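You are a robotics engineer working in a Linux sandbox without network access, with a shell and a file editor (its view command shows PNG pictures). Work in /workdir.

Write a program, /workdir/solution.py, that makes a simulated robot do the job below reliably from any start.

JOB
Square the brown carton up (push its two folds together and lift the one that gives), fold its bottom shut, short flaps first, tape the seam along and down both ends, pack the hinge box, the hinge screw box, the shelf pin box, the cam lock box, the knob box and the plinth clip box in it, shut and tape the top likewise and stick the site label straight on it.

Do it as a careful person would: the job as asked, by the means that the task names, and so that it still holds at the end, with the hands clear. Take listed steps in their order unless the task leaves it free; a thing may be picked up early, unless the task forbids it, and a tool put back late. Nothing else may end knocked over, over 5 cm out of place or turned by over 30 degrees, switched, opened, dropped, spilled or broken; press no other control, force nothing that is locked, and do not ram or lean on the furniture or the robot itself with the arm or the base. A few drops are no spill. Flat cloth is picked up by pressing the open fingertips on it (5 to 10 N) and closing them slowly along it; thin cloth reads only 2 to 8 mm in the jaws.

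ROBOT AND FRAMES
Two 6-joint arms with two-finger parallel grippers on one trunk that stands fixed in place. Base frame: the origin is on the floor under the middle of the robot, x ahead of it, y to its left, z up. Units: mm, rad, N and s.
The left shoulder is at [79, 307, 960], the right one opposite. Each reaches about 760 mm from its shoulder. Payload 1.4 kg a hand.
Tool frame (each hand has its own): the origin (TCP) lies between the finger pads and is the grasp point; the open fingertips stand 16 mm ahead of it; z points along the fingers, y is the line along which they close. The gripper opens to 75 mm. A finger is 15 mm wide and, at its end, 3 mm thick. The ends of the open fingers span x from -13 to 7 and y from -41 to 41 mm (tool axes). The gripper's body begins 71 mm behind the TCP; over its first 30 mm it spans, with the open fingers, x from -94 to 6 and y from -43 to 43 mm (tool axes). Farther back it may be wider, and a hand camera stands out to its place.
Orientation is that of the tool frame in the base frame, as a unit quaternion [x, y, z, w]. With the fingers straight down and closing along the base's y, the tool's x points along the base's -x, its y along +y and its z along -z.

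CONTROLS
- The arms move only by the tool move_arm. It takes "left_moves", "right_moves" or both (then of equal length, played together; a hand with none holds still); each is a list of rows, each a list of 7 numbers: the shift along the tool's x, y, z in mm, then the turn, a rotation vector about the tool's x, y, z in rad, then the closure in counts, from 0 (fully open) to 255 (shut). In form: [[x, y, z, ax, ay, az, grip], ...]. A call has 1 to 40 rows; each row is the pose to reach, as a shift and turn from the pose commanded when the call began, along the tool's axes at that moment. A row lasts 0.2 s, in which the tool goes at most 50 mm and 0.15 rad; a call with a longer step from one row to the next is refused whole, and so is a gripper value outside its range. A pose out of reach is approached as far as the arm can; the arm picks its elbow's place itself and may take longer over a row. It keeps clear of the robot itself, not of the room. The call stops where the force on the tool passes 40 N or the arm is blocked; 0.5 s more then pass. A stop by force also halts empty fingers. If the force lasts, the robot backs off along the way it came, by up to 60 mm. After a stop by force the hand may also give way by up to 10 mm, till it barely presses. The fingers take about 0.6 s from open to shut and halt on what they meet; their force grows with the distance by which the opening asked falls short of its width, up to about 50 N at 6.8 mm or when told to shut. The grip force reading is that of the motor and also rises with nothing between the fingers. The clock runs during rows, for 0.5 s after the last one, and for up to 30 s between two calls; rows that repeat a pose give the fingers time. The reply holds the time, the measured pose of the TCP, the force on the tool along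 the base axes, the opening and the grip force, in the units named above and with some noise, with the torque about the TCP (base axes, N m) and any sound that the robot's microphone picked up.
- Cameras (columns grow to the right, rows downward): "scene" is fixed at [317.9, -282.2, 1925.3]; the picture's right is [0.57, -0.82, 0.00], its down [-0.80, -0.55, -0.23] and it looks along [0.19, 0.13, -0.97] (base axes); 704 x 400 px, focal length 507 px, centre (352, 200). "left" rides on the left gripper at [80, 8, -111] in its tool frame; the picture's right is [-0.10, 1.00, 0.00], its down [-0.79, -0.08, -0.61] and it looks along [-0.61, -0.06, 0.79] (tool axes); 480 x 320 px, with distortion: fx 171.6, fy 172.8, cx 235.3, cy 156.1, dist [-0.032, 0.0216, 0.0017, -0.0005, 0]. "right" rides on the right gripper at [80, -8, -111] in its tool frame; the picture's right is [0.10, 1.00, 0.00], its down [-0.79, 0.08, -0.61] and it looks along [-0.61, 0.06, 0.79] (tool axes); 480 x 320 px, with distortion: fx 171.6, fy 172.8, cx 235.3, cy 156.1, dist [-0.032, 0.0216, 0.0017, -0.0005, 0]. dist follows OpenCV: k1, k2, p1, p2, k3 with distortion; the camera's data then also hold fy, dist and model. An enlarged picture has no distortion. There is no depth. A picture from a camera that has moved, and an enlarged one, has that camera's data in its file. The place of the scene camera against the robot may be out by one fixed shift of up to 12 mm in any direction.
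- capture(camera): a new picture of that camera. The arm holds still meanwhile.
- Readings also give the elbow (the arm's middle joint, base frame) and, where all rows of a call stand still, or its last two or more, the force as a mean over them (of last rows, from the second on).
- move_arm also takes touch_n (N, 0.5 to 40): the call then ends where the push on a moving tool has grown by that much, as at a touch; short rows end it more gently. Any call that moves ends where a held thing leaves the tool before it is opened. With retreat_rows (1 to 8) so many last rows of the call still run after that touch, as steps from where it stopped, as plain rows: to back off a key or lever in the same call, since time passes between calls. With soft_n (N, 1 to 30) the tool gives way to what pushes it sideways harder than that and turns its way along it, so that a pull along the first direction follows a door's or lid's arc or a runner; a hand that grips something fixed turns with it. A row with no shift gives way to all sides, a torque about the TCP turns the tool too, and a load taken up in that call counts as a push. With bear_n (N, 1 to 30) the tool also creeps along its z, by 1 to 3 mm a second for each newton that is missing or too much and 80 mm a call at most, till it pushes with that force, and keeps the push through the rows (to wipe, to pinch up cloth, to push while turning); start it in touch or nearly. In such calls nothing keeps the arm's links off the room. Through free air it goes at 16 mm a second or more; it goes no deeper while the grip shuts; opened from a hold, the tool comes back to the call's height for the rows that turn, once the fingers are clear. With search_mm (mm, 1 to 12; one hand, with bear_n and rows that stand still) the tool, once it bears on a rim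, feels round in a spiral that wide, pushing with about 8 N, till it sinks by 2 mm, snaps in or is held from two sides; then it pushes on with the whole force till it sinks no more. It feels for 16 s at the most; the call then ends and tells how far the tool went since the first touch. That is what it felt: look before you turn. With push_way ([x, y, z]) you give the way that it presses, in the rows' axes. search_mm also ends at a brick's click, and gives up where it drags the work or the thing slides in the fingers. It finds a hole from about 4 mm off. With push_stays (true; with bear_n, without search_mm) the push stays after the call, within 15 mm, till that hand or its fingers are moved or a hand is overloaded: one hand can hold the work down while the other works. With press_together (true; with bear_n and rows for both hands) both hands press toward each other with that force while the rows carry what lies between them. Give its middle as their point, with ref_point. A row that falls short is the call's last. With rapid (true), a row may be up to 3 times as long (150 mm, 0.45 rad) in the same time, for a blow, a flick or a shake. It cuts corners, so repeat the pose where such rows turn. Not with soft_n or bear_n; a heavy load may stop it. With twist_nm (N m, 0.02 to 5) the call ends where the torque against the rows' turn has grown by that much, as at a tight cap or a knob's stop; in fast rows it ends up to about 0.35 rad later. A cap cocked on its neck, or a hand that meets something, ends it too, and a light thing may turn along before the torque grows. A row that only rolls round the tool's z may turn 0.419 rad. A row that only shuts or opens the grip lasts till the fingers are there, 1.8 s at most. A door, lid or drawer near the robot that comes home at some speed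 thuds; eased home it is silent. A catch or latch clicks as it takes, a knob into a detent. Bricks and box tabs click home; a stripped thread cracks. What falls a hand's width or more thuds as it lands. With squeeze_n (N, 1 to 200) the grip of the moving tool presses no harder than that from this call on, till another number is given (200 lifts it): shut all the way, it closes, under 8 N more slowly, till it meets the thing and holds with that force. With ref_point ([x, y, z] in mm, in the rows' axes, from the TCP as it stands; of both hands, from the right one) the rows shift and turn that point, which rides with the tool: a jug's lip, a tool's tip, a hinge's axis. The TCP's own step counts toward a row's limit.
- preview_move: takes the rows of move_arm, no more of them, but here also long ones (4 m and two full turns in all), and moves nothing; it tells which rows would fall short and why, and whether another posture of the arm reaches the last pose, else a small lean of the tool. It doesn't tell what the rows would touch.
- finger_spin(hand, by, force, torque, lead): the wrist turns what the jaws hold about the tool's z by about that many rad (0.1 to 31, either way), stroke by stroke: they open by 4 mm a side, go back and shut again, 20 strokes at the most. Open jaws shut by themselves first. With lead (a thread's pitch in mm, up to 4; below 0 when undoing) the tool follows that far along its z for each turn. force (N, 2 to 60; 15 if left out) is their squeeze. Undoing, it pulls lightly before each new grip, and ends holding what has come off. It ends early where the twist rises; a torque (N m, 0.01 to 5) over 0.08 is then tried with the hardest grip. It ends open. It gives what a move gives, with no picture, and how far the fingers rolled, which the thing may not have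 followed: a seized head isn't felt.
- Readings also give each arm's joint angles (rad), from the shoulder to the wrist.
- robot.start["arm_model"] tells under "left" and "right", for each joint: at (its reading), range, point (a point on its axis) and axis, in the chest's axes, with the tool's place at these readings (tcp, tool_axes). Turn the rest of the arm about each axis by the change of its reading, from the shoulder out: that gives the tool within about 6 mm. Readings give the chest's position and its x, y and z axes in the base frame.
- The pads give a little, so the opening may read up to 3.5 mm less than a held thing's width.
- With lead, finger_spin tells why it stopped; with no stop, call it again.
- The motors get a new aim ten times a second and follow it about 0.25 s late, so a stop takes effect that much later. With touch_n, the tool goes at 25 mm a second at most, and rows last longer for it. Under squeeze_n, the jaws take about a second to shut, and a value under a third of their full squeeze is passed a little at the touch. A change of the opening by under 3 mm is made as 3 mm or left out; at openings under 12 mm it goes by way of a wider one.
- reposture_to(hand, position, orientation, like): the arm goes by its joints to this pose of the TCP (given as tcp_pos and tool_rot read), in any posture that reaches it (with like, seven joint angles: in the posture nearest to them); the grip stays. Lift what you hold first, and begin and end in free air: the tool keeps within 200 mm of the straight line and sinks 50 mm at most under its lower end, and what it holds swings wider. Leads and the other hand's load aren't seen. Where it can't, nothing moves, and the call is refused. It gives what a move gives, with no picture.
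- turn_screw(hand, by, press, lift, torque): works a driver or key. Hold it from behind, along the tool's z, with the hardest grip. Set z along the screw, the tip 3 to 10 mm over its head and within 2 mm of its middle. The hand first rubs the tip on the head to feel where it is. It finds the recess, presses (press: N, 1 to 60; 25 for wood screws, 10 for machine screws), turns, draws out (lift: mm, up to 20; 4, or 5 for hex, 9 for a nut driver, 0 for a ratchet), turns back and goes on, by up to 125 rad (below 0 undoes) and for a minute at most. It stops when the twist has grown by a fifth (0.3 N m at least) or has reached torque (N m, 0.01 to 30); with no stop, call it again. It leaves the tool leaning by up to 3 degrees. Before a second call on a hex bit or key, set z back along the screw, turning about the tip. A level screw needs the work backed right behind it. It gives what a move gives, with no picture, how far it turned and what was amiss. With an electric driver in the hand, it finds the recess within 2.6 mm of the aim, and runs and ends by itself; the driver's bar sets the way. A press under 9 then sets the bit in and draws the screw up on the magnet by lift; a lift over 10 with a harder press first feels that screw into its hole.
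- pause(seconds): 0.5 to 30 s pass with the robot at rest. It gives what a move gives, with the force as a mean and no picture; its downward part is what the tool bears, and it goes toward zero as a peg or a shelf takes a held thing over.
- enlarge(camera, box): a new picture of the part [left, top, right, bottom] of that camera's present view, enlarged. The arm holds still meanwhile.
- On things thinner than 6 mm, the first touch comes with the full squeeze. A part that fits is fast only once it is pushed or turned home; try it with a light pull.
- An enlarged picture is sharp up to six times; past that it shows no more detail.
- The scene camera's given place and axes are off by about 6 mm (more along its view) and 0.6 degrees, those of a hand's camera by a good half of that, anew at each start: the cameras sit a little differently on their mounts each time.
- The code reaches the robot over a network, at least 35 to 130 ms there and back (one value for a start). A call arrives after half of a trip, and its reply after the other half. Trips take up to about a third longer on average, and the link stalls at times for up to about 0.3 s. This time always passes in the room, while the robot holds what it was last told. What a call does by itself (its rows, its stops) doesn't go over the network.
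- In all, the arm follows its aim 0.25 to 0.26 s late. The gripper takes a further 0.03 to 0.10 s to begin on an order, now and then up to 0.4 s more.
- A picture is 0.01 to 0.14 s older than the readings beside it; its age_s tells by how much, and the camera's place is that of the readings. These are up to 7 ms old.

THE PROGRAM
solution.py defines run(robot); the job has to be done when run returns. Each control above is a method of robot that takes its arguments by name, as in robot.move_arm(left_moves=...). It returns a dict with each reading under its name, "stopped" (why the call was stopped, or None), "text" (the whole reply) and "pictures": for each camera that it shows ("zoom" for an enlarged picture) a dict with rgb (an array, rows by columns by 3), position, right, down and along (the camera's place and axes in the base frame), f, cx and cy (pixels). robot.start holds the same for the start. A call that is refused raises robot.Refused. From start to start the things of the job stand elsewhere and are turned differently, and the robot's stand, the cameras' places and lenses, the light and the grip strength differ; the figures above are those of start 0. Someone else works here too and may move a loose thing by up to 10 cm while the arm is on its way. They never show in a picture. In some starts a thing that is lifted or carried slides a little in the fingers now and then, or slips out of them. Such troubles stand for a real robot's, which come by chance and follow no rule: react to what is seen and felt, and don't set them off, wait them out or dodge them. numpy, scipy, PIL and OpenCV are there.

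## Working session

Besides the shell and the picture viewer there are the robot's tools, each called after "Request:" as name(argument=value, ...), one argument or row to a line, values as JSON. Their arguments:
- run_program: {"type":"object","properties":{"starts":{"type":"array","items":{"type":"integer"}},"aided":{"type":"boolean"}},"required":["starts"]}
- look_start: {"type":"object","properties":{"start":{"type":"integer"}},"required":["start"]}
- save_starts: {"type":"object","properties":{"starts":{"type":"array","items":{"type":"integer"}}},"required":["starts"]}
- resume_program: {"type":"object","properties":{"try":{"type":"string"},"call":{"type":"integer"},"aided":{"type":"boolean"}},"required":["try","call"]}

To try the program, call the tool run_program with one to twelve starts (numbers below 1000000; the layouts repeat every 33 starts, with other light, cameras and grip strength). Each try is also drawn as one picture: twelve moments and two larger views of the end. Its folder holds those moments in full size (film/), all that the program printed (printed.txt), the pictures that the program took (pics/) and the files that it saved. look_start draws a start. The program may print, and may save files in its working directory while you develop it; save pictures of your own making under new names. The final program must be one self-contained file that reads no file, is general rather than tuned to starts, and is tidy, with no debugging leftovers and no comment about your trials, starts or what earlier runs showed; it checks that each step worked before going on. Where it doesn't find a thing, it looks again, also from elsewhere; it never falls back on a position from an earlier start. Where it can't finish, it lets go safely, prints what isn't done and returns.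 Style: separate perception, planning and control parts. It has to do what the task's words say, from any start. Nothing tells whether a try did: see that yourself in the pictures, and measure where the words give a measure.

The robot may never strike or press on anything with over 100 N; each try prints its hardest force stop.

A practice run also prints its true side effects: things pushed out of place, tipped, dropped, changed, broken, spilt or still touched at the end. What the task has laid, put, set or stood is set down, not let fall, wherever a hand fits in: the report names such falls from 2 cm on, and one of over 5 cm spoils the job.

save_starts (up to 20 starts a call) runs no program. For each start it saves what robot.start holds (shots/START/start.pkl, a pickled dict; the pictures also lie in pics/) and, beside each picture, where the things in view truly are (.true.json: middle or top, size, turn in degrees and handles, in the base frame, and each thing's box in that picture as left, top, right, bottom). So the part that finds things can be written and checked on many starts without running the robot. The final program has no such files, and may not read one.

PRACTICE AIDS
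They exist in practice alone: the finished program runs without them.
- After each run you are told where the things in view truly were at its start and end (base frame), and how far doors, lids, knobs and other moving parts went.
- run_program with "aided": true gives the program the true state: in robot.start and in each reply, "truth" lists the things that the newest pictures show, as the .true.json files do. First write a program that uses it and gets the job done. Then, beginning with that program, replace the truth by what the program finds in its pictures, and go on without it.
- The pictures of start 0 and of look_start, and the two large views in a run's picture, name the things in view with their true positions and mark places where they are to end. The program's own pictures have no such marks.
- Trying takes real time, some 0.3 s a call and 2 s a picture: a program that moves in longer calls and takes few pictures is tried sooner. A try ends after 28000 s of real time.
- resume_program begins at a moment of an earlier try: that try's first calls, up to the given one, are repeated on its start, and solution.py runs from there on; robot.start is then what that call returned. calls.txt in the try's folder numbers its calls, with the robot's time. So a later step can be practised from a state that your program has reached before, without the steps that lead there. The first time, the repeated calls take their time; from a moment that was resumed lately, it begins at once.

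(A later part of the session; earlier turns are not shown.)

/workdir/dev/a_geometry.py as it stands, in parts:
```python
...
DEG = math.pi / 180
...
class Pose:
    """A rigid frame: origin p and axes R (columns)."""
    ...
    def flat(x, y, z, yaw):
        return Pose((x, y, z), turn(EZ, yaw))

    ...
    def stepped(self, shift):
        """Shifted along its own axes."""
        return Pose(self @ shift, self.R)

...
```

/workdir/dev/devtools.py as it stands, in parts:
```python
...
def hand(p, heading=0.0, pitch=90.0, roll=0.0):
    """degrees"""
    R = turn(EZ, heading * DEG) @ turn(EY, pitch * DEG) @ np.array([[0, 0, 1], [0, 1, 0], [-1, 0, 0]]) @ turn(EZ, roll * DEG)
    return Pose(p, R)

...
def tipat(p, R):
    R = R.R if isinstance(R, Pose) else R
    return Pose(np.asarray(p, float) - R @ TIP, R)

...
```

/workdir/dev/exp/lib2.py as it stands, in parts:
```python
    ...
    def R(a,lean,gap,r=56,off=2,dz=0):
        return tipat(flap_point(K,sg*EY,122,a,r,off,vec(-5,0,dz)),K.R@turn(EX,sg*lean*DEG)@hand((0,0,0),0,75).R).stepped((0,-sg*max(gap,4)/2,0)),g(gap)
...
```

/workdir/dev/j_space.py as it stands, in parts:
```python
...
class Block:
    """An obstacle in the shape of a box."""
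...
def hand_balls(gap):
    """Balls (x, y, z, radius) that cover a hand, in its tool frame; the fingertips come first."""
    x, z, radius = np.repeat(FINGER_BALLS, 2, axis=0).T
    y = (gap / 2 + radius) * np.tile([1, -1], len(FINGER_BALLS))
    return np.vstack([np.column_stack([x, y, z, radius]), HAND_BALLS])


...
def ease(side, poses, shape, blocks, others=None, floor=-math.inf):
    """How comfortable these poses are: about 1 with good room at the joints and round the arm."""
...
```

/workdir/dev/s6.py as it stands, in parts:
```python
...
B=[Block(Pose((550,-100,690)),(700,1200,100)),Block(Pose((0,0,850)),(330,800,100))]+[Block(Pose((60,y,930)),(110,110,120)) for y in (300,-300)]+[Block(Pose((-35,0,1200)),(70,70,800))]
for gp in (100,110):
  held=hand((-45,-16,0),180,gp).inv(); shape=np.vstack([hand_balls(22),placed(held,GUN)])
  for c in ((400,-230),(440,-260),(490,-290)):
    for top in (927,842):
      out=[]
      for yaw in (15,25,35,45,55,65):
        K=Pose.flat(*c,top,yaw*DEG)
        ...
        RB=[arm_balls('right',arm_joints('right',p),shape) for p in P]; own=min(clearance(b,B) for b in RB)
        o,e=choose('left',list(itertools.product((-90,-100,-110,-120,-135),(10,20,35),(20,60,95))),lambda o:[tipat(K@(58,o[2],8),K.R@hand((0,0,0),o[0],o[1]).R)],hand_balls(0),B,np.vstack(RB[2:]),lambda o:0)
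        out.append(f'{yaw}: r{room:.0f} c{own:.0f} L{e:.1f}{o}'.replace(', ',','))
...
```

View /tmp/m.png

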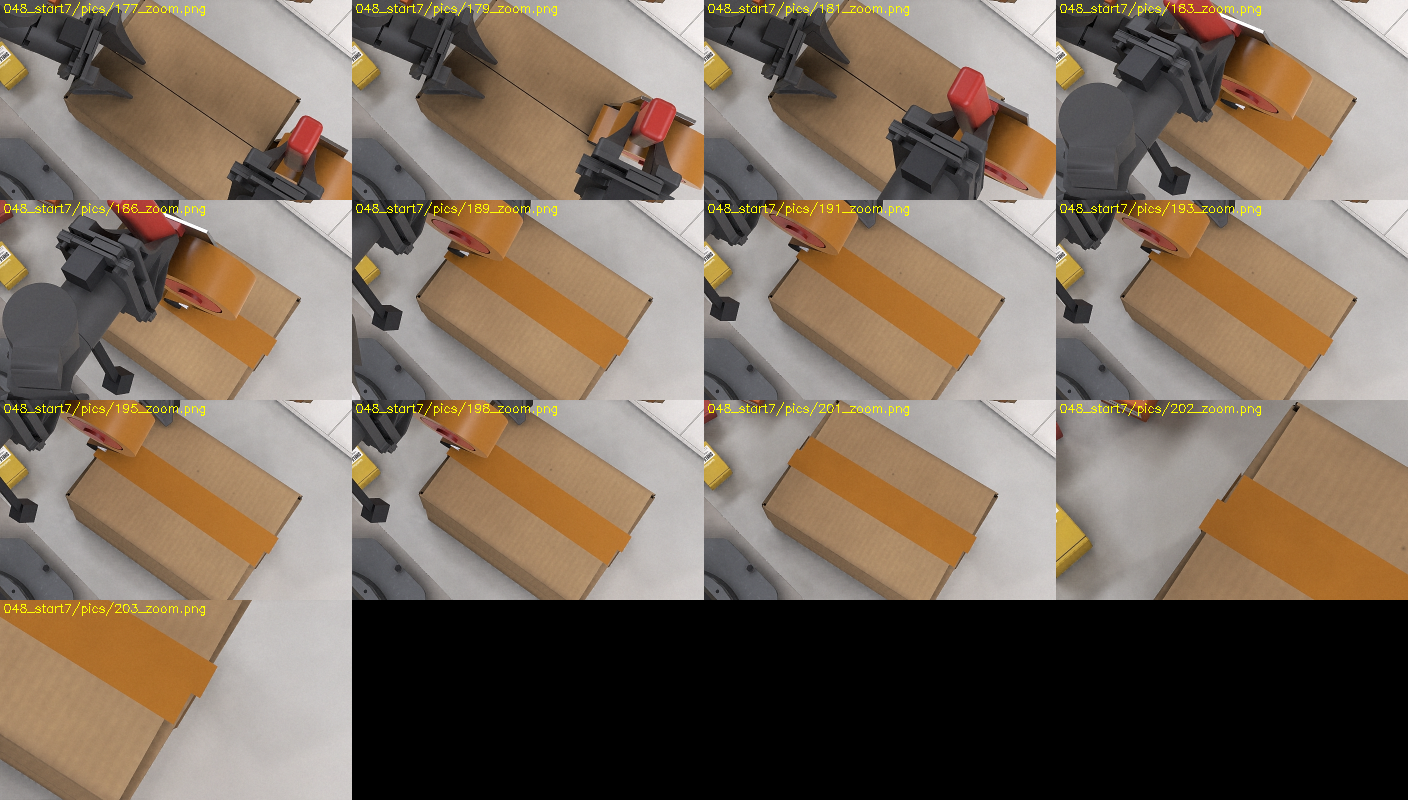

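```bash
cd /workdir/dev
python3 - <<'E'
s=open('s6.py').read()
s=s.replace("list(itertools.product((-90,-100,-110,-120,-135),(10,20,35),(20,60,95))),lambda o:[tipat(K@(58,o[2],8),K.R@hand((0,0,0),o[0],o[1]).R)],hand_balls(0)","list(itertools.product((-105,-95,-115,-125),(15,5,30),(-60,-45))),lambda o:[(K@hand((64,75,2),*o)).stepped((-7,37.5,-16))],hand_balls(75)").replace("(15,25,35,45,55,65)","(10,17,24,31,38)").replace("((400,-230),(440,-260),(490,-290))","((400,-200),(400,-260),(480,-230),(480,-290))").replace("for gp in (100,110)","for gp in (110,)")
open('s6.py','w').write(s)
E
python3 s6.py; cp $(ls ../runs/048_start7/pics/*_left.png | tail -1) /tmp/m.png
```

```text
110 (400, -200) 927 10: r17 c25 L-0.9(-105,30,-60) | 17: r20 c23 L0.1(-115,15,-60) | 24: r22 c21 L0.6(-105,15,-45) | 31: r25 c19 L1.0(-95,30,-45) | 38: r28 c17 L1.0(-105,30,-60)
110 (400, -200) 842 10: r17 c20 L-0.6(-105,5,-60) | 17: r20 c22 L-0.0(-105,30,-60) | 24: r22 c4 L0.5(-95,30,-45) | 31: r25 c-9 L0.6(-95,30,-45) | 38: r21 c-10 L0.7(-95,30,-45)
110 (400, -260) 927 10: r19 c19 L-0.1(-115,5,-60) | 17: r22 c18 L0.3(-125,5,-60) | 24: r25 c16 L0.5(-95,30,-45) | 31: r27 c12 L0.7(-95,30,-45) | 38: r27 c4 L0.9(-95,30,-45)
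110 (400, -260) 842 10: r19 c18 L-0.4(-105,30,-60) | 17: r22 c16 L0.5(-125,5,-60) | 24: r25 c4 L0.3(-125,5,-60) | 31: r18 c-9 L0.3(-95,30,-45) | 38: r12 c-10 L0.4(-95,30,-45)
110 (480, -230) 927 10: r26 c24 L-0.7(-95,5,-60) | 17: r31 c29 L0.2(-105,5,-60) | 24: r35 c30 L0.5(-115,5,-60) | 31: r40 c28 L0.5(-95,15,-45) | 38: r33 c24 L0.6(-95,30,-45)
110 (480, -230) 842 10: r26 c18 L-1.1(-95,5,-60) | 17: r31 c23 L-0.5(-105,5,-60) | 24: r35 c27 L0.6(-115,5,-45) | 31: r30 c27 L0.7(-125,5,-60) | 38: r23 c23 L0.5(-125,5,-60)
110 (480, -290) 927 10: r31 c30 L-0.2(-95,5,-60) | 17: r35 c30 L0.2(-95,5,-60) | 24: r40 c27 L0.3(-115,5,-60) | 31: r31 c23 L0.4(-125,5,-60) | 38: r23 c16 L0.3(-95,30,-45)
110 (480, -290) 842 10: r31 c24 L-4.1(-105,15,-60) | 17: r35 c28 L0.4(-95,5,-60) | 24: r28 c27 L0.4(-105,5,-60) | 31: r21 c23 L0.4(-115,5,-60) | 38: r11 c19 L0.4(-125,5,-60)
```

View /tmp/m.png

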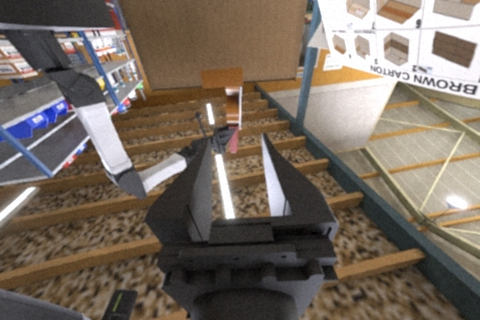

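```bash
cd /workdir/dev; cat > s7.py <<'E'
exec(open('off.py').read())
B=[Block(Pose((550,-100,690)),(700,1400,100)),Block(Pose((0,0,850)),(330,800,100))]+[Block(Pose((60,y,930)),(110,110,120)) for y in (300,-300)]
H=hand_balls(0)
def span(side,K,da,pitch):
    sg=1 if side=='left' else -1; ok=[]
    for r in range(-180,180,15):
        P=[tipat(K@(0,124*sg,z),K.R@hand((0,0,0),-sg*(90-da),pitch,r).R) for z in (829,890)]
        ok.append(ease(side,P,H,B,None,.4)>.4)
    s=''.join('1' if o else '0' for o in ok)*2; best=max(s.split('0'),key=len); return (len(best)-1)*15,-180+15*s.index(best)
for c in ((400,-200),(400,-270),(480,-230),(480,-290)):
    for yaw in (25,10,-5,-20):
        K=Pose.flat(*c,0,yaw*DEG)
        print(c,yaw,'R',*[f'{da}/{p}:{span("right",K,da,p)[0]}' for da,p in ((0,20),(7,18),(14,14),(18,7),(10,25),(20,20),(25,25))],' L',*[f'{da}/{p}:{span("left",K,da,p)[0]}' for da,p in ((0,15),(10,15))])
E
python3 s7.py
```

```text
(400, -200) 25 R 0/20:-15 7/18:-15 14/14:-15 18/7:-15 10/25:-15 20/20:-15 25/25:-15  L 0/15:90 10/15:60
(400, -200) 10 R 0/20:-15 7/18:-15 14/14:-15 18/7:-15 10/25:-15 20/20:-15 25/25:45  L 0/15:135 10/15:120
(400, -200) -5 R 0/20:-15 7/18:-15 14/14:-15 18/7:-15 10/25:45 20/20:75 25/25:225  L 0/15:135 10/15:150
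(400, -200) -20 R 0/20:45 7/18:60 14/14:90 18/7:-15 10/25:240 20/20:225 25/25:225  L 0/15:105 10/15:75
(400, -270) 25 R 0/20:-15 7/18:-15 14/14:-15 18/7:-15 10/25:-15 20/20:-15 25/25:-15  L 0/15:60 10/15:60
(400, -270) 10 R 0/20:-15 7/18:-15 14/14:-15 18/7:-15 10/25:-15 20/20:-15 25/25:-15  L 0/15:-15 10/15:-15
(400, -270) -5 R 0/20:-15 7/18:-15 14/14:-15 18/7:-15 10/25:-15 20/20:-15 25/25:15  L 0/15:-15 10/15:-15
(400, -270) -20 R 0/20:-15 7/18:-15 14/14:-15 18/7:-15 10/25:45 20/20:75 25/25:225  L 0/15:-15 10/15:-15
(480, -230) 25 R 0/20:-15 7/18:-15 14/14:-15 18/7:-15 10/25:-15 20/20:-15 25/25:-15  L 0/15:-15 10/15:-15
(480, -230) 10 R 0/20:-15 7/18:-15 14/14:-15 18/7:-15 10/25:-15 20/20:-15 25/25:-15  L 0/15:-15 10/15:-15
(480, -230) -5 R 0/20:-15 7/18:-15 14/14:-15 18/7:-15 10/25:-15 20/20:15 25/25:75  L 0/15:45 10/15:-15
(480, -230) -20 R 0/20:-15 7/18:30 14/14:75 18/7:15 10/25:90 20/20:165 25/25:225  L 0/15:0 10/15:15
(480, -290) 25 R 0/20:-15 7/18:-15 14/14:-15 18/7:-15 10/25:-15 20/20:-15 25/25:-15  L 0/15:-15 10/15:-15
(480, -290) 10 R 0/20:-15 7/18:-15 14/14:-15 18/7:-15 10/25:-15 20/20:-15 25/25:-15  L 0/15:-15 10/15:-15
(480, -290) -5 R 0/20:-15 7/18:-15 14/14:-15 18/7:-15 10/25:-15 20/20:-15 25/25:-15  L 0/15:-15 10/15:-15
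(480, -290) -20 R 0/20:-15 7/18:-15 14/14:-15 18/7:-15 10/25:0 20/20:60 25/25:105  L 0/15:-15 10/15:-15
```

```bash
cd /workdir; ls dev dev/exp runs | head -150
```

```text
dev:
a_geometry.py
build.py
devtools.py
dry.py
exp
j_space.py
kin0.py
m_rig.py
off.py
s1.py
s2.py
s3.py
s4.py
s5.py
s6.py
s7.py
show.sh
t.py

dev/exp:
e1.py
e2.py
e3.py
e4.py
e5.py
e6.py
e6b.py
e7.py
e8.py
e9.py
f1.py
f2.py
f3.py
f4.py
f5.py
g1.py
g2.py
g3.py
g4.py
lib1.py
lib2.py
lib3.py

runs:
002_start9
003_start10
004_start9
005_start10
006_start7
007_start7
008_start7
009_start7
010_start7
011_start7
012_start7
013_start7
014_start7
015_start7
016_start7
017_start7
018_start7
019_start7
020_start7
021_start7
022_start7
023_start7
024_start7
025_start7
026_start7
027_start7
028_start7
029_start7
030_start7
031_start7
032_start7
033_start7
034_start7
035_start7
036_start7
037_start7
038_start7
039_start7
040_start7
041_start7
042_start7
043_start7
044_start7
045_start7
046_start7
047_start7
048_start7
```

```bash
cd /workdir/dev; cat a_geometry.py j_space.py m_rig.py
```

```text
import math

import cv2
import numpy as np
from scipy import ndimage, optimize
from scipy.spatial.transform import Rotation

# ======================================================================================
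# Geometry and arm kinematics (mm, rad)
# ======================================================================================

EX, EY, EZ = np.eye(3)
SIDES = ("left", "right")
OPEN, SHUT = 0, 255
DEG = math.pi / 180


def vec(*values):
    return np.array(values, float)


def unit(v):
    v = np.asarray(v, float)
    return v / np.linalg.norm(v)


def turn(axis, angle):
    """Rotation matrix for an angle about an axis."""
    return spun(unit(axis) * angle)


def spun(vector):
    """Rotation matrix for a rotation vector."""
    return cv2.Rodrigues(np.asarray(vector, float))[0]


def rotvec(matrix):
    return Rotation.from_matrix(matrix).as_rotvec()


def wrap(angle, period=2 * math.pi):
    return (angle + period / 2) % period - period / 2


def other(side):
    return "left" if side == "right" else "right"


class Pose:
    """A rigid frame: origin p and axes R (columns)."""

    def __init__(self, p=(0, 0, 0), R=np.eye(3)):
        self.p = np.array(p, float)
        self.R = np.array(R, float)

    @staticmethod
    def flat(x, y, z, yaw):
        return Pose((x, y, z), turn(EZ, yaw))

    @staticmethod
    def aimed(p, z, x):
        """Frame at p with the given z axis and its x axis as near to x as may be."""
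        z = unit(z)
        x = unit(np.asarray(x, float) - z * np.dot(x, z))
        return Pose(p, np.column_stack([x, np.cross(z, x), z]))

    def __matmul__(self, thing):
        if isinstance(thing, Pose):
            return Pose(self.p + self.R @ thing.p, self.R @ thing.R)
        return np.asarray(thing, float) @ self.R.T + self.p

    def inv(self):
        return Pose(-self.R.T @ self.p, self.R.T)

    def moved(self, shift):
        """Shifted along the axes of the parent frame."""
        return Pose(self.p + np.asarray(shift, float), self.R)

    def stepped(self, shift):
        """Shifted along its own axes."""
        return Pose(self @ shift, self.R)

    def swung(self, point, axis, angle):
        """Turned about a line of the parent frame."""
        R = turn(axis, angle)
        return Pose(point + R @ (self.p - point), R @ self.R)

    def toward(self, goal, share):
        step = spun(rotvec(self.R.T @ goal.R) * share)
        return Pose(self.p + (goal.p - self.p) * share, self.R @ step)

    def gap(self, goal):
        """Distance and angle to another frame."""
        return np.linalg.norm(goal.p - self.p), np.linalg.norm(rotvec(self.R.T @ goal.R))

    @property
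    def yaw(self):
        return math.atan2(self.R[1, 0], self.R[0, 0])


ARM_BASE = {"left": vec(60, 300, 960), "right": vec(60, -300, 960)}
SHOULDER_OUT, UPPER_ARM, FOREARM, FOREARM_RISE, WRIST_LINK = 20.0, 264.0, 245.0, 60.0, 74.0
WRIST_TO_TCP = vec(44.0, 0.0, 166.3)
JOINT_LOW = vec(-2.58, -1.535, 0.035, -1.535, -1.535, -2.059)
JOINT_HIGH = vec(2.58, 2.059, 3.054, 1.535, 1.535, 2.059)


def arm_joints(side, tool):
    """Joint angles (swing, shoulder, elbow, pitch, yaw, roll) for a tool pose; None out of reach."""
    wrist = tool @ -WRIST_TO_TCP - ARM_BASE[side]
    swing = math.atan2(wrist[1], wrist[0])
    c, s = math.cos(swing), math.sin(swing)
    local = np.array([[c, s, 0], [-s, c, 0], [0, 0, 1]]) @ tool.R
    yaw = math.asin(max(-1.0, min(1.0, local[1, 2])))
    pitch = math.atan2(-local[2, 2], local[0, 2])
    up = vec(math.sin(pitch), 0, math.cos(pitch))
    roll = math.atan2(up @ local[:, 1], -up @ local[:, 0])
    out = math.hypot(wrist[0], wrist[1]) - SHOULDER_OUT - WRIST_LINK * math.cos(pitch)
    high = wrist[2] + WRIST_LINK * math.sin(pitch)
    fore, reach = math.hypot(FOREARM, FOREARM_RISE), math.hypot(out, high)
    cos_bend = (reach ** 2 - UPPER_ARM ** 2 - fore ** 2) / (2 * UPPER_ARM * fore)
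    if abs(cos_bend) >= 1:
        return None
    bend = math.acos(cos_bend)
    shoulder = math.atan2(out, high) - math.atan2(fore * math.sin(bend), UPPER_ARM + fore * cos_bend)
    elbow = bend + math.atan2(FOREARM_RISE, FOREARM)
    return vec(swing, shoulder, elbow, pitch - shoulder - elbow + math.pi / 2, yaw, roll)


def joint_room(side, tool):
    """How far (rad) the tightest joint is from its end; below zero if the pose can't be had."""
    q = arm_joints(side, tool)
    if q is None:
        return -1.0
    stretch = q[2] - math.atan2(FOREARM_RISE, FOREARM) - 0.25
    return min((q - JOINT_LOW).min(), (JOINT_HIGH - q).min(), stretch)


def arm_chain(side, q):
    """Points and axes of the six joints, and the tool's pose, for these joint angles."""
    frame, points, axes = Pose(ARM_BASE[side]), [], []
    links = ((vec(0, 0, 0), EZ, q[0]), (vec(SHOULDER_OUT, 0, 0), EY, q[1]),
             (vec(0, 0, UPPER_ARM), EY, q[2] - math.pi / 2), (vec(FOREARM, 0, FOREARM_RISE), EY, q[3]),
             (vec(WRIST_LINK, 0, 0), EZ, q[4]), (vec(0, 0, 0), EX, q[5]))
    for shift, axis, angle in links:
        frame = frame @ Pose(shift, turn(axis, angle))
        points.append(frame.p)
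        axes.append(frame.R @ axis)
    return np.array(points), np.array(axes), (frame @ Pose.aimed((0, 0, 0), EX, -EZ)).stepped(WRIST_TO_TCP)


JOINT_STIFFNESS = vec(80, 80, 80, 10, 10, 10) * 1000.0


def pushing(side, tool, force, point=None, torque=(0, 0, 0)):
    """The aim that makes the soft arm stand at this pose while it exerts a force at a point."""
    q = arm_joints(side, tool)
    if q is None:
        return tool
    points, axes, _ = arm_chain(side, q)
    point = tool.p if point is None else point
    torques = np.sum(axes * (np.cross(point - points, force) + torque), axis=1)
    return arm_chain(side, q + torques / JOINT_STIFFNESS)[2]


# ======================================================================================
# Planning: room for the arms, and ways through it
# ======================================================================================

class Block:
    """An obstacle in the shape of a box."""

    def __init__(self, pose, size):
        self.pose, self.half = pose, np.asarray(size, float) / 2

    def distance(self, points):
        beyond = np.abs((points - self.pose.p) @ self.pose.R) - self.half
        return np.linalg.norm(np.maximum(beyond, 0), axis=-1) + np.minimum(beyond.max(-1), 0)


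FINGER_BALLS = np.array([(4, 13, 3), (-4, 13, 3), (3, -3, 4), (-22, -3, 4), (0, -22, 7), (-38, -22, 7),
                         (-4, -46, 12), (-35, -48, 14), (-60, -48, 13), (-84, -52, 11)], float)
HAND_BALLS = np.array([(-44, 0, -90, 32), (-44, 0, -125, 32), (-12, 24, -74, 19), (-12, -24, -74, 19),
                       (-77, 24, -74, 19), (-77, -24, -74, 19), (-80, 0, -88, 16),
                       (10, 0, -112, 12), (45, 0, -112, 12), (80, 0, -112, 21)], float)


def hand_balls(gap):
    """Balls (x, y, z, radius) that cover a hand, in its tool frame; the fingertips come first."""
    x, z, radius = np.repeat(FINGER_BALLS, 2, axis=0).T
    y = (gap / 2 + radius) * np.tile([1, -1], len(FINGER_BALLS))
    return np.vstack([np.column_stack([x, y, z, radius]), HAND_BALLS])


def placed(pose, balls):
    return np.column_stack([pose @ balls[:, :3], balls[:, 3]])


def arm_balls(side, q, hand):
    """Balls that cover an arm and what its hand is made of or holds, in the base frame."""
    points, axes, tool = arm_chain(side, q)
    _, shoulder, elbow, knuckle, wrist, _ = points
    crook = elbow + turn(axes[2], -math.atan2(FOREARM, FOREARM_RISE)) @ unit(knuckle - elbow) * FOREARM_RISE
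    balls = [(*wrist, 40), (*(wrist + axes[4] * 65), 42), (*knuckle, 45), (*elbow, 50)]
    balls += [(*(crook + (knuckle - crook) * share), 38) for share in (0.15, 0.35, 0.55, 0.78)]
    balls += [(*(shoulder + (elbow - shoulder) * share), 42) for share in (0.4, 0.7)]
    return np.vstack([placed(tool, hand), balls])


def clearance(balls, blocks, others=None):
    """The least distance from these balls to the blocks and to the other balls."""
    least = min([(block.distance(balls[:, :3]) - balls[:, 3]).min() for block in blocks], default=1e3)
    if others is not None:
        apart = np.linalg.norm(balls[:, None, :3] - others[None, :, :3], axis=-1)
        least = min(least, (apart - balls[:, None, 3] - others[None, :, 3]).min())
    return least


def plan_way(side, start, goal, hand, blocks, others, margin=22.0):
    """Tool poses along a free way by the joints; near its ends it may be as tight as they are."""
    ends = [arm_joints(side, start), arm_joints(side, goal)]
    if ends[0] is None or ends[1] is None:
        return None
    end_balls = [arm_balls(side, q, hand) for q in ends]
    end_room = [clearance(balls, blocks, others) for balls in end_balls]

    def steps(a, b):
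        return np.linspace(a, b, 2 + int(np.abs((b - a) * vec(1, 1, 0.9, 0.6, 0.5, 0.4)).max() / 0.04))[1:]

    def free(q):
        balls = arm_balls(side, q, hand)
        wanted = min([margin] + [room - 2 + 0.1 * np.abs(balls - near).max()
                                 for room, near in zip(end_room, end_balls)])
        return clearance(balls, blocks, others) >= wanted

    def open_between(a, b):
        line = steps(a, b)
        return all(free(line[k]) for k in sorted(range(len(line)), key=lambda k: k % 4))

    def candidates():
        for rise in (60, 130, 220):
            for pose in (start, goal):
                yield pose.moved(EZ * rise)
                yield pose.stepped((0, 0, -0.6 * rise)).moved(EZ * 0.5 * rise)
        chance = np.random.default_rng(0)
        for _ in range(500):
            pose = start.toward(goal, np.clip(chance.uniform(-0.3, 1.3), 0, 1))
            spread = chance.uniform(0.2, 1)
            shift = (chance.normal(0, 110, 3) + EZ * chance.uniform(0, 300)) * spread
            yield Pose(pose.p + shift, spun(chance.normal(0, 0.5 * spread, 3)) @ pose.R)

    def search():
        if open_between(*ends):
            return ends
        trees = [[[ends[0]]], [[ends[1]]]]
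        for pose in candidates():
            if joint_room(side, pose) < 0.03 or not free(arm_joints(side, pose)):
                continue
            q, joined = arm_joints(side, pose), []
            for tree in trees:
                nearest = sorted(tree[1:], key=lambda branch: np.abs(branch[-1] - q).max())[:3]
                branch = next((b for b in tree[:1] + nearest if open_between(b[-1], q)), None)
                if branch is not None:
                    tree.append(branch + [q])
                    joined.append(branch)
            if len(joined) == 2:
                return joined[0] + [q] + joined[1][::-1]
        return None

    corners = search()
    if corners is None:
        return None
    return [arm_chain(side, q)[2] for a, b in zip(corners, corners[1:]) for q in steps(a, b)]


def ease(side, poses, shape, blocks, others=None, floor=-math.inf):
    """How comfortable these poses are: about 1 with good room at the joints and round the arm."""
    score = math.inf
    for pose in poses:
        score = min(score, joint_room(side, pose) / (14 * DEG))
        if score <= max(floor, -1):
            return score
    for k, pose in enumerate(poses):
        near = blocks[k] if isinstance(blocks[0], list) else blocks
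        score = min(score, clearance(arm_balls(side, arm_joints(side, pose), shape), near, others) / 22)
        if score <= floor:
            break
    return score


def choose(side, options, poses_of, shape, blocks, others=None, cost=lambda option: 0.0):
    """The option whose poses are easiest, less its cost; and that ease."""
    best, best_value, best_ease = None, -math.inf, -math.inf
    for price, _, option in sorted((cost(option), k, option) for k, option in enumerate(options)):
        if 1 - price <= best_value:
            break
        found = min(1.0, ease(side, poses_of(option), shape, blocks, others, best_value + price))
        if found - price > best_value:
            best, best_value, best_ease = option, found - price, found
    return best, best_ease


# ======================================================================================
# Control: the robot's calls in terms of poses in the base frame
# ======================================================================================

class Trouble(Exception):
    """A step that could not be done or did not work."""


class Rig:
    """Keeps track of what the hands were told and what they read, and turns paths into rows."""

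    ROW_TIME = 0.2

    def __init__(self, robot):
        self.robot = robot
        self.at, self.force, self.moment, self.gap = {}, {}, {}, {}
        self.note(robot.start)
        self.aim = dict(self.at)
        self.grip = {side: OPEN for side in SIDES}
        self.load = {side: np.zeros((0, 4)) for side in SIDES}

    def note(self, reply):
        self.reply = reply
        for side in SIDES:
            if side + "_tcp_pos" in reply:
                axes = Rotation.from_quat(reply[side + "_tool_rot"]).as_matrix()
                self.at[side] = Pose(reply[side + "_tcp_pos"], axes)
                self.force[side] = np.array(reply.get(side + "_mean force", reply[side + "_contact_force"]))
                self.moment[side] = np.array(reply[side + "_moment"])
                self.gap[side] = reply[side + "_finger_gap"]
        return reply

    def lag(self, side):
        """How far the hand is held off its aim: the soft arm's measure of a push."""
        return self.at[side].p - self.aim[side].p

    def move(self, speed=200.0, spin=0.7, settle=0, left=None, right=None, **options):
        """Go through waypoints (a pose, a closure, or a pair of them); False if it was stopped."""
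        paths = {side: self._waypoints(side, path)
                 for side, path in (("left", left), ("right", right)) if path is not None}
        rows = self._rows(paths, speed, spin)
        for side in rows:
            rows[side] += rows[side][-1:] * settle
            allowed = min(-0.03, joint_room(side, self.aim[side]) - 0.01)
            if any(joint_room(side, pose) < allowed for pose, _ in rows[side]):
                raise Trouble(f"the {side} hand cannot reach that far")
        while any(rows.values()):
            count = min(self._rows_in_one_call(side, rows[side]) for side in rows)
            if not self._play({side: rows[side][:count] for side in rows}, options):
                return False
            rows = {side: rows[side][count:] for side in rows}
        return True

    def _waypoints(self, side, path):
        points = [(self.aim[side], self.grip[side])]
        for goal in path if isinstance(path, list) else [path]:
            if isinstance(goal, Pose):
                goal = (goal, points[-1][1])
            points.append(goal if isinstance(goal, tuple) else (points[-1][0], goal))
        return points

    def _rows(self, paths, speed, spin):
        """Cut the hands' paths into rows of equal time, keeping the hands in step."""
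        count = max(map(len, paths.values()))
        paths = {side: path + path[-1:] * (count - len(path)) for side, path in paths.items()}
        times = [0.0]
        for k in range(1, count):
            gaps = np.array([path[k - 1][0].gap(path[k][0]) for path in paths.values()])
            needed = (gaps / (speed, spin)).max() / self.ROW_TIME
            times.append(times[-1] + (needed if needed > 1e-6 else 1.0))
        rows = {side: [] for side in paths}
        for place in np.interp(np.linspace(0, times[-1], math.ceil(times[-1]) + 1)[1:], times, range(count)):
            k = max(1, math.ceil(place - 1e-9))
            for side, path in paths.items():
                rows[side].append((path[k - 1][0].toward(path[k][0], place - k + 1), path[k][1]))
        return rows

    def _rows_in_one_call(self, side, rows):
        for count, (pose, _) in enumerate(rows[:40]):
            if self.aim[side].gap(pose)[1] > 2.8:
                return count
        return min(40, len(rows))

    def _play(self, rows, options):
        moves = {}
        for side, steps in rows.items():
            back = self.aim[side].inv()
            relative = [(back @ pose, grip) for pose, grip in steps]
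            moves[side + "_moves"] = [[*map(float, step.p), *map(float, rotvec(step.R)), int(grip)]
                                      for step, grip in relative]
        reply = self.note(self.robot.move_arm(**moves, **options))
        halted = bool(reply["stopped"]) or "out of reach" in reply["text"]
        for side, steps in rows.items():
            self.aim[side] = self.at[side] if halted else steps[-1][0]
            self.grip[side] = steps[-1][1]
        return not halted

    def shape(self, side):
        """Balls that cover a hand and its load, in the tool frame."""
        return np.vstack([hand_balls(self.gap[side]), self.load[side]])

    def balls(self, side):
        return arm_balls(side, arm_joints(side, self.at[side]), self.shape(side))

    def travel(self, side, goal, blocks, grip=None, speed=240.0):
        """Go through free air to a pose, round the blocks and the other arm."""
        shape = self.shape(side)
        if grip is not None:
            shape = np.vstack([shape, hand_balls(75 * (1 - grip / SHUT))])
        way = plan_way(side, self.aim[side], goal, shape, blocks, self.balls(other(side)))
        if way is None:
            raise Trouble(f"no free way for the {side} hand")
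        grip = self.grip[side] if grip is None else grip
        if not self.move(speed, **{side: [(pose, grip) for pose in way]}):
            raise Trouble(f"the {side} hand was stopped on its way")

    def jump(self, side, pose):
        """Go by the joints to a pose in free air; afterwards the aim is known exactly."""
        quaternion = Rotation.from_matrix(pose.R).as_quat()
        self.note(self.robot.reposture_to(hand=side, position=[*map(float, pose.p)],
                                          orientation=[*map(float, quaternion)]))
        self.aim[side] = pose

    def capture(self, camera):
        return View(self.robot.capture(camera=camera)["pictures"][camera])

    def enlarge(self, camera, box):
        return View(self.robot.enlarge(camera=camera, box=[int(v) for v in box])["pictures"]["zoom"])


class View:
    """A picture with its camera."""

    def __init__(self, picture):
        self.rgb = np.ascontiguousarray(picture["rgb"], np.uint8)
        axes = np.column_stack([picture["right"], picture["down"], picture["along"]])
        self.pose = Pose(picture["position"], Rotation.from_matrix(axes).as_matrix())
        self.f = vec(picture["f"], picture.get("fy", picture["f"]))
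        self.centre = vec(picture["cx"], picture["cy"]) - 0.5
        self.size = vec(self.rgb.shape[1], self.rgb.shape[0])

    def project(self, points):
        local = self.pose.inv() @ points
        return self.centre + self.f * local[..., :2] / np.maximum(local[..., 2:], 1e-3)

    def rays(self, pixels):
        flat = (np.asarray(pixels, float) - self.centre) / self.f
        return np.concatenate([flat, np.ones(flat.shape[:-1] + (1,))], -1) @ self.pose.R.T

    def at_height(self, pixels, z):
        rays = self.rays(pixels)
        return self.pose.p + rays * (z - self.pose.p[2]) / rays[..., 2:]

    def box_round(self, points):
        """The part of the picture, in its own proportions, that holds these points."""
        pixels = self.project(np.asarray(points, float))
        low, high = pixels.min(0), pixels.max(0)
        half = self.size / 2 * float(np.clip(((high - low) / self.size).max(), 1 / 6, 1))
        middle = np.clip((low + high) / 2, half, self.size - half)
        return np.concatenate([middle - half, middle + half]).round()
```

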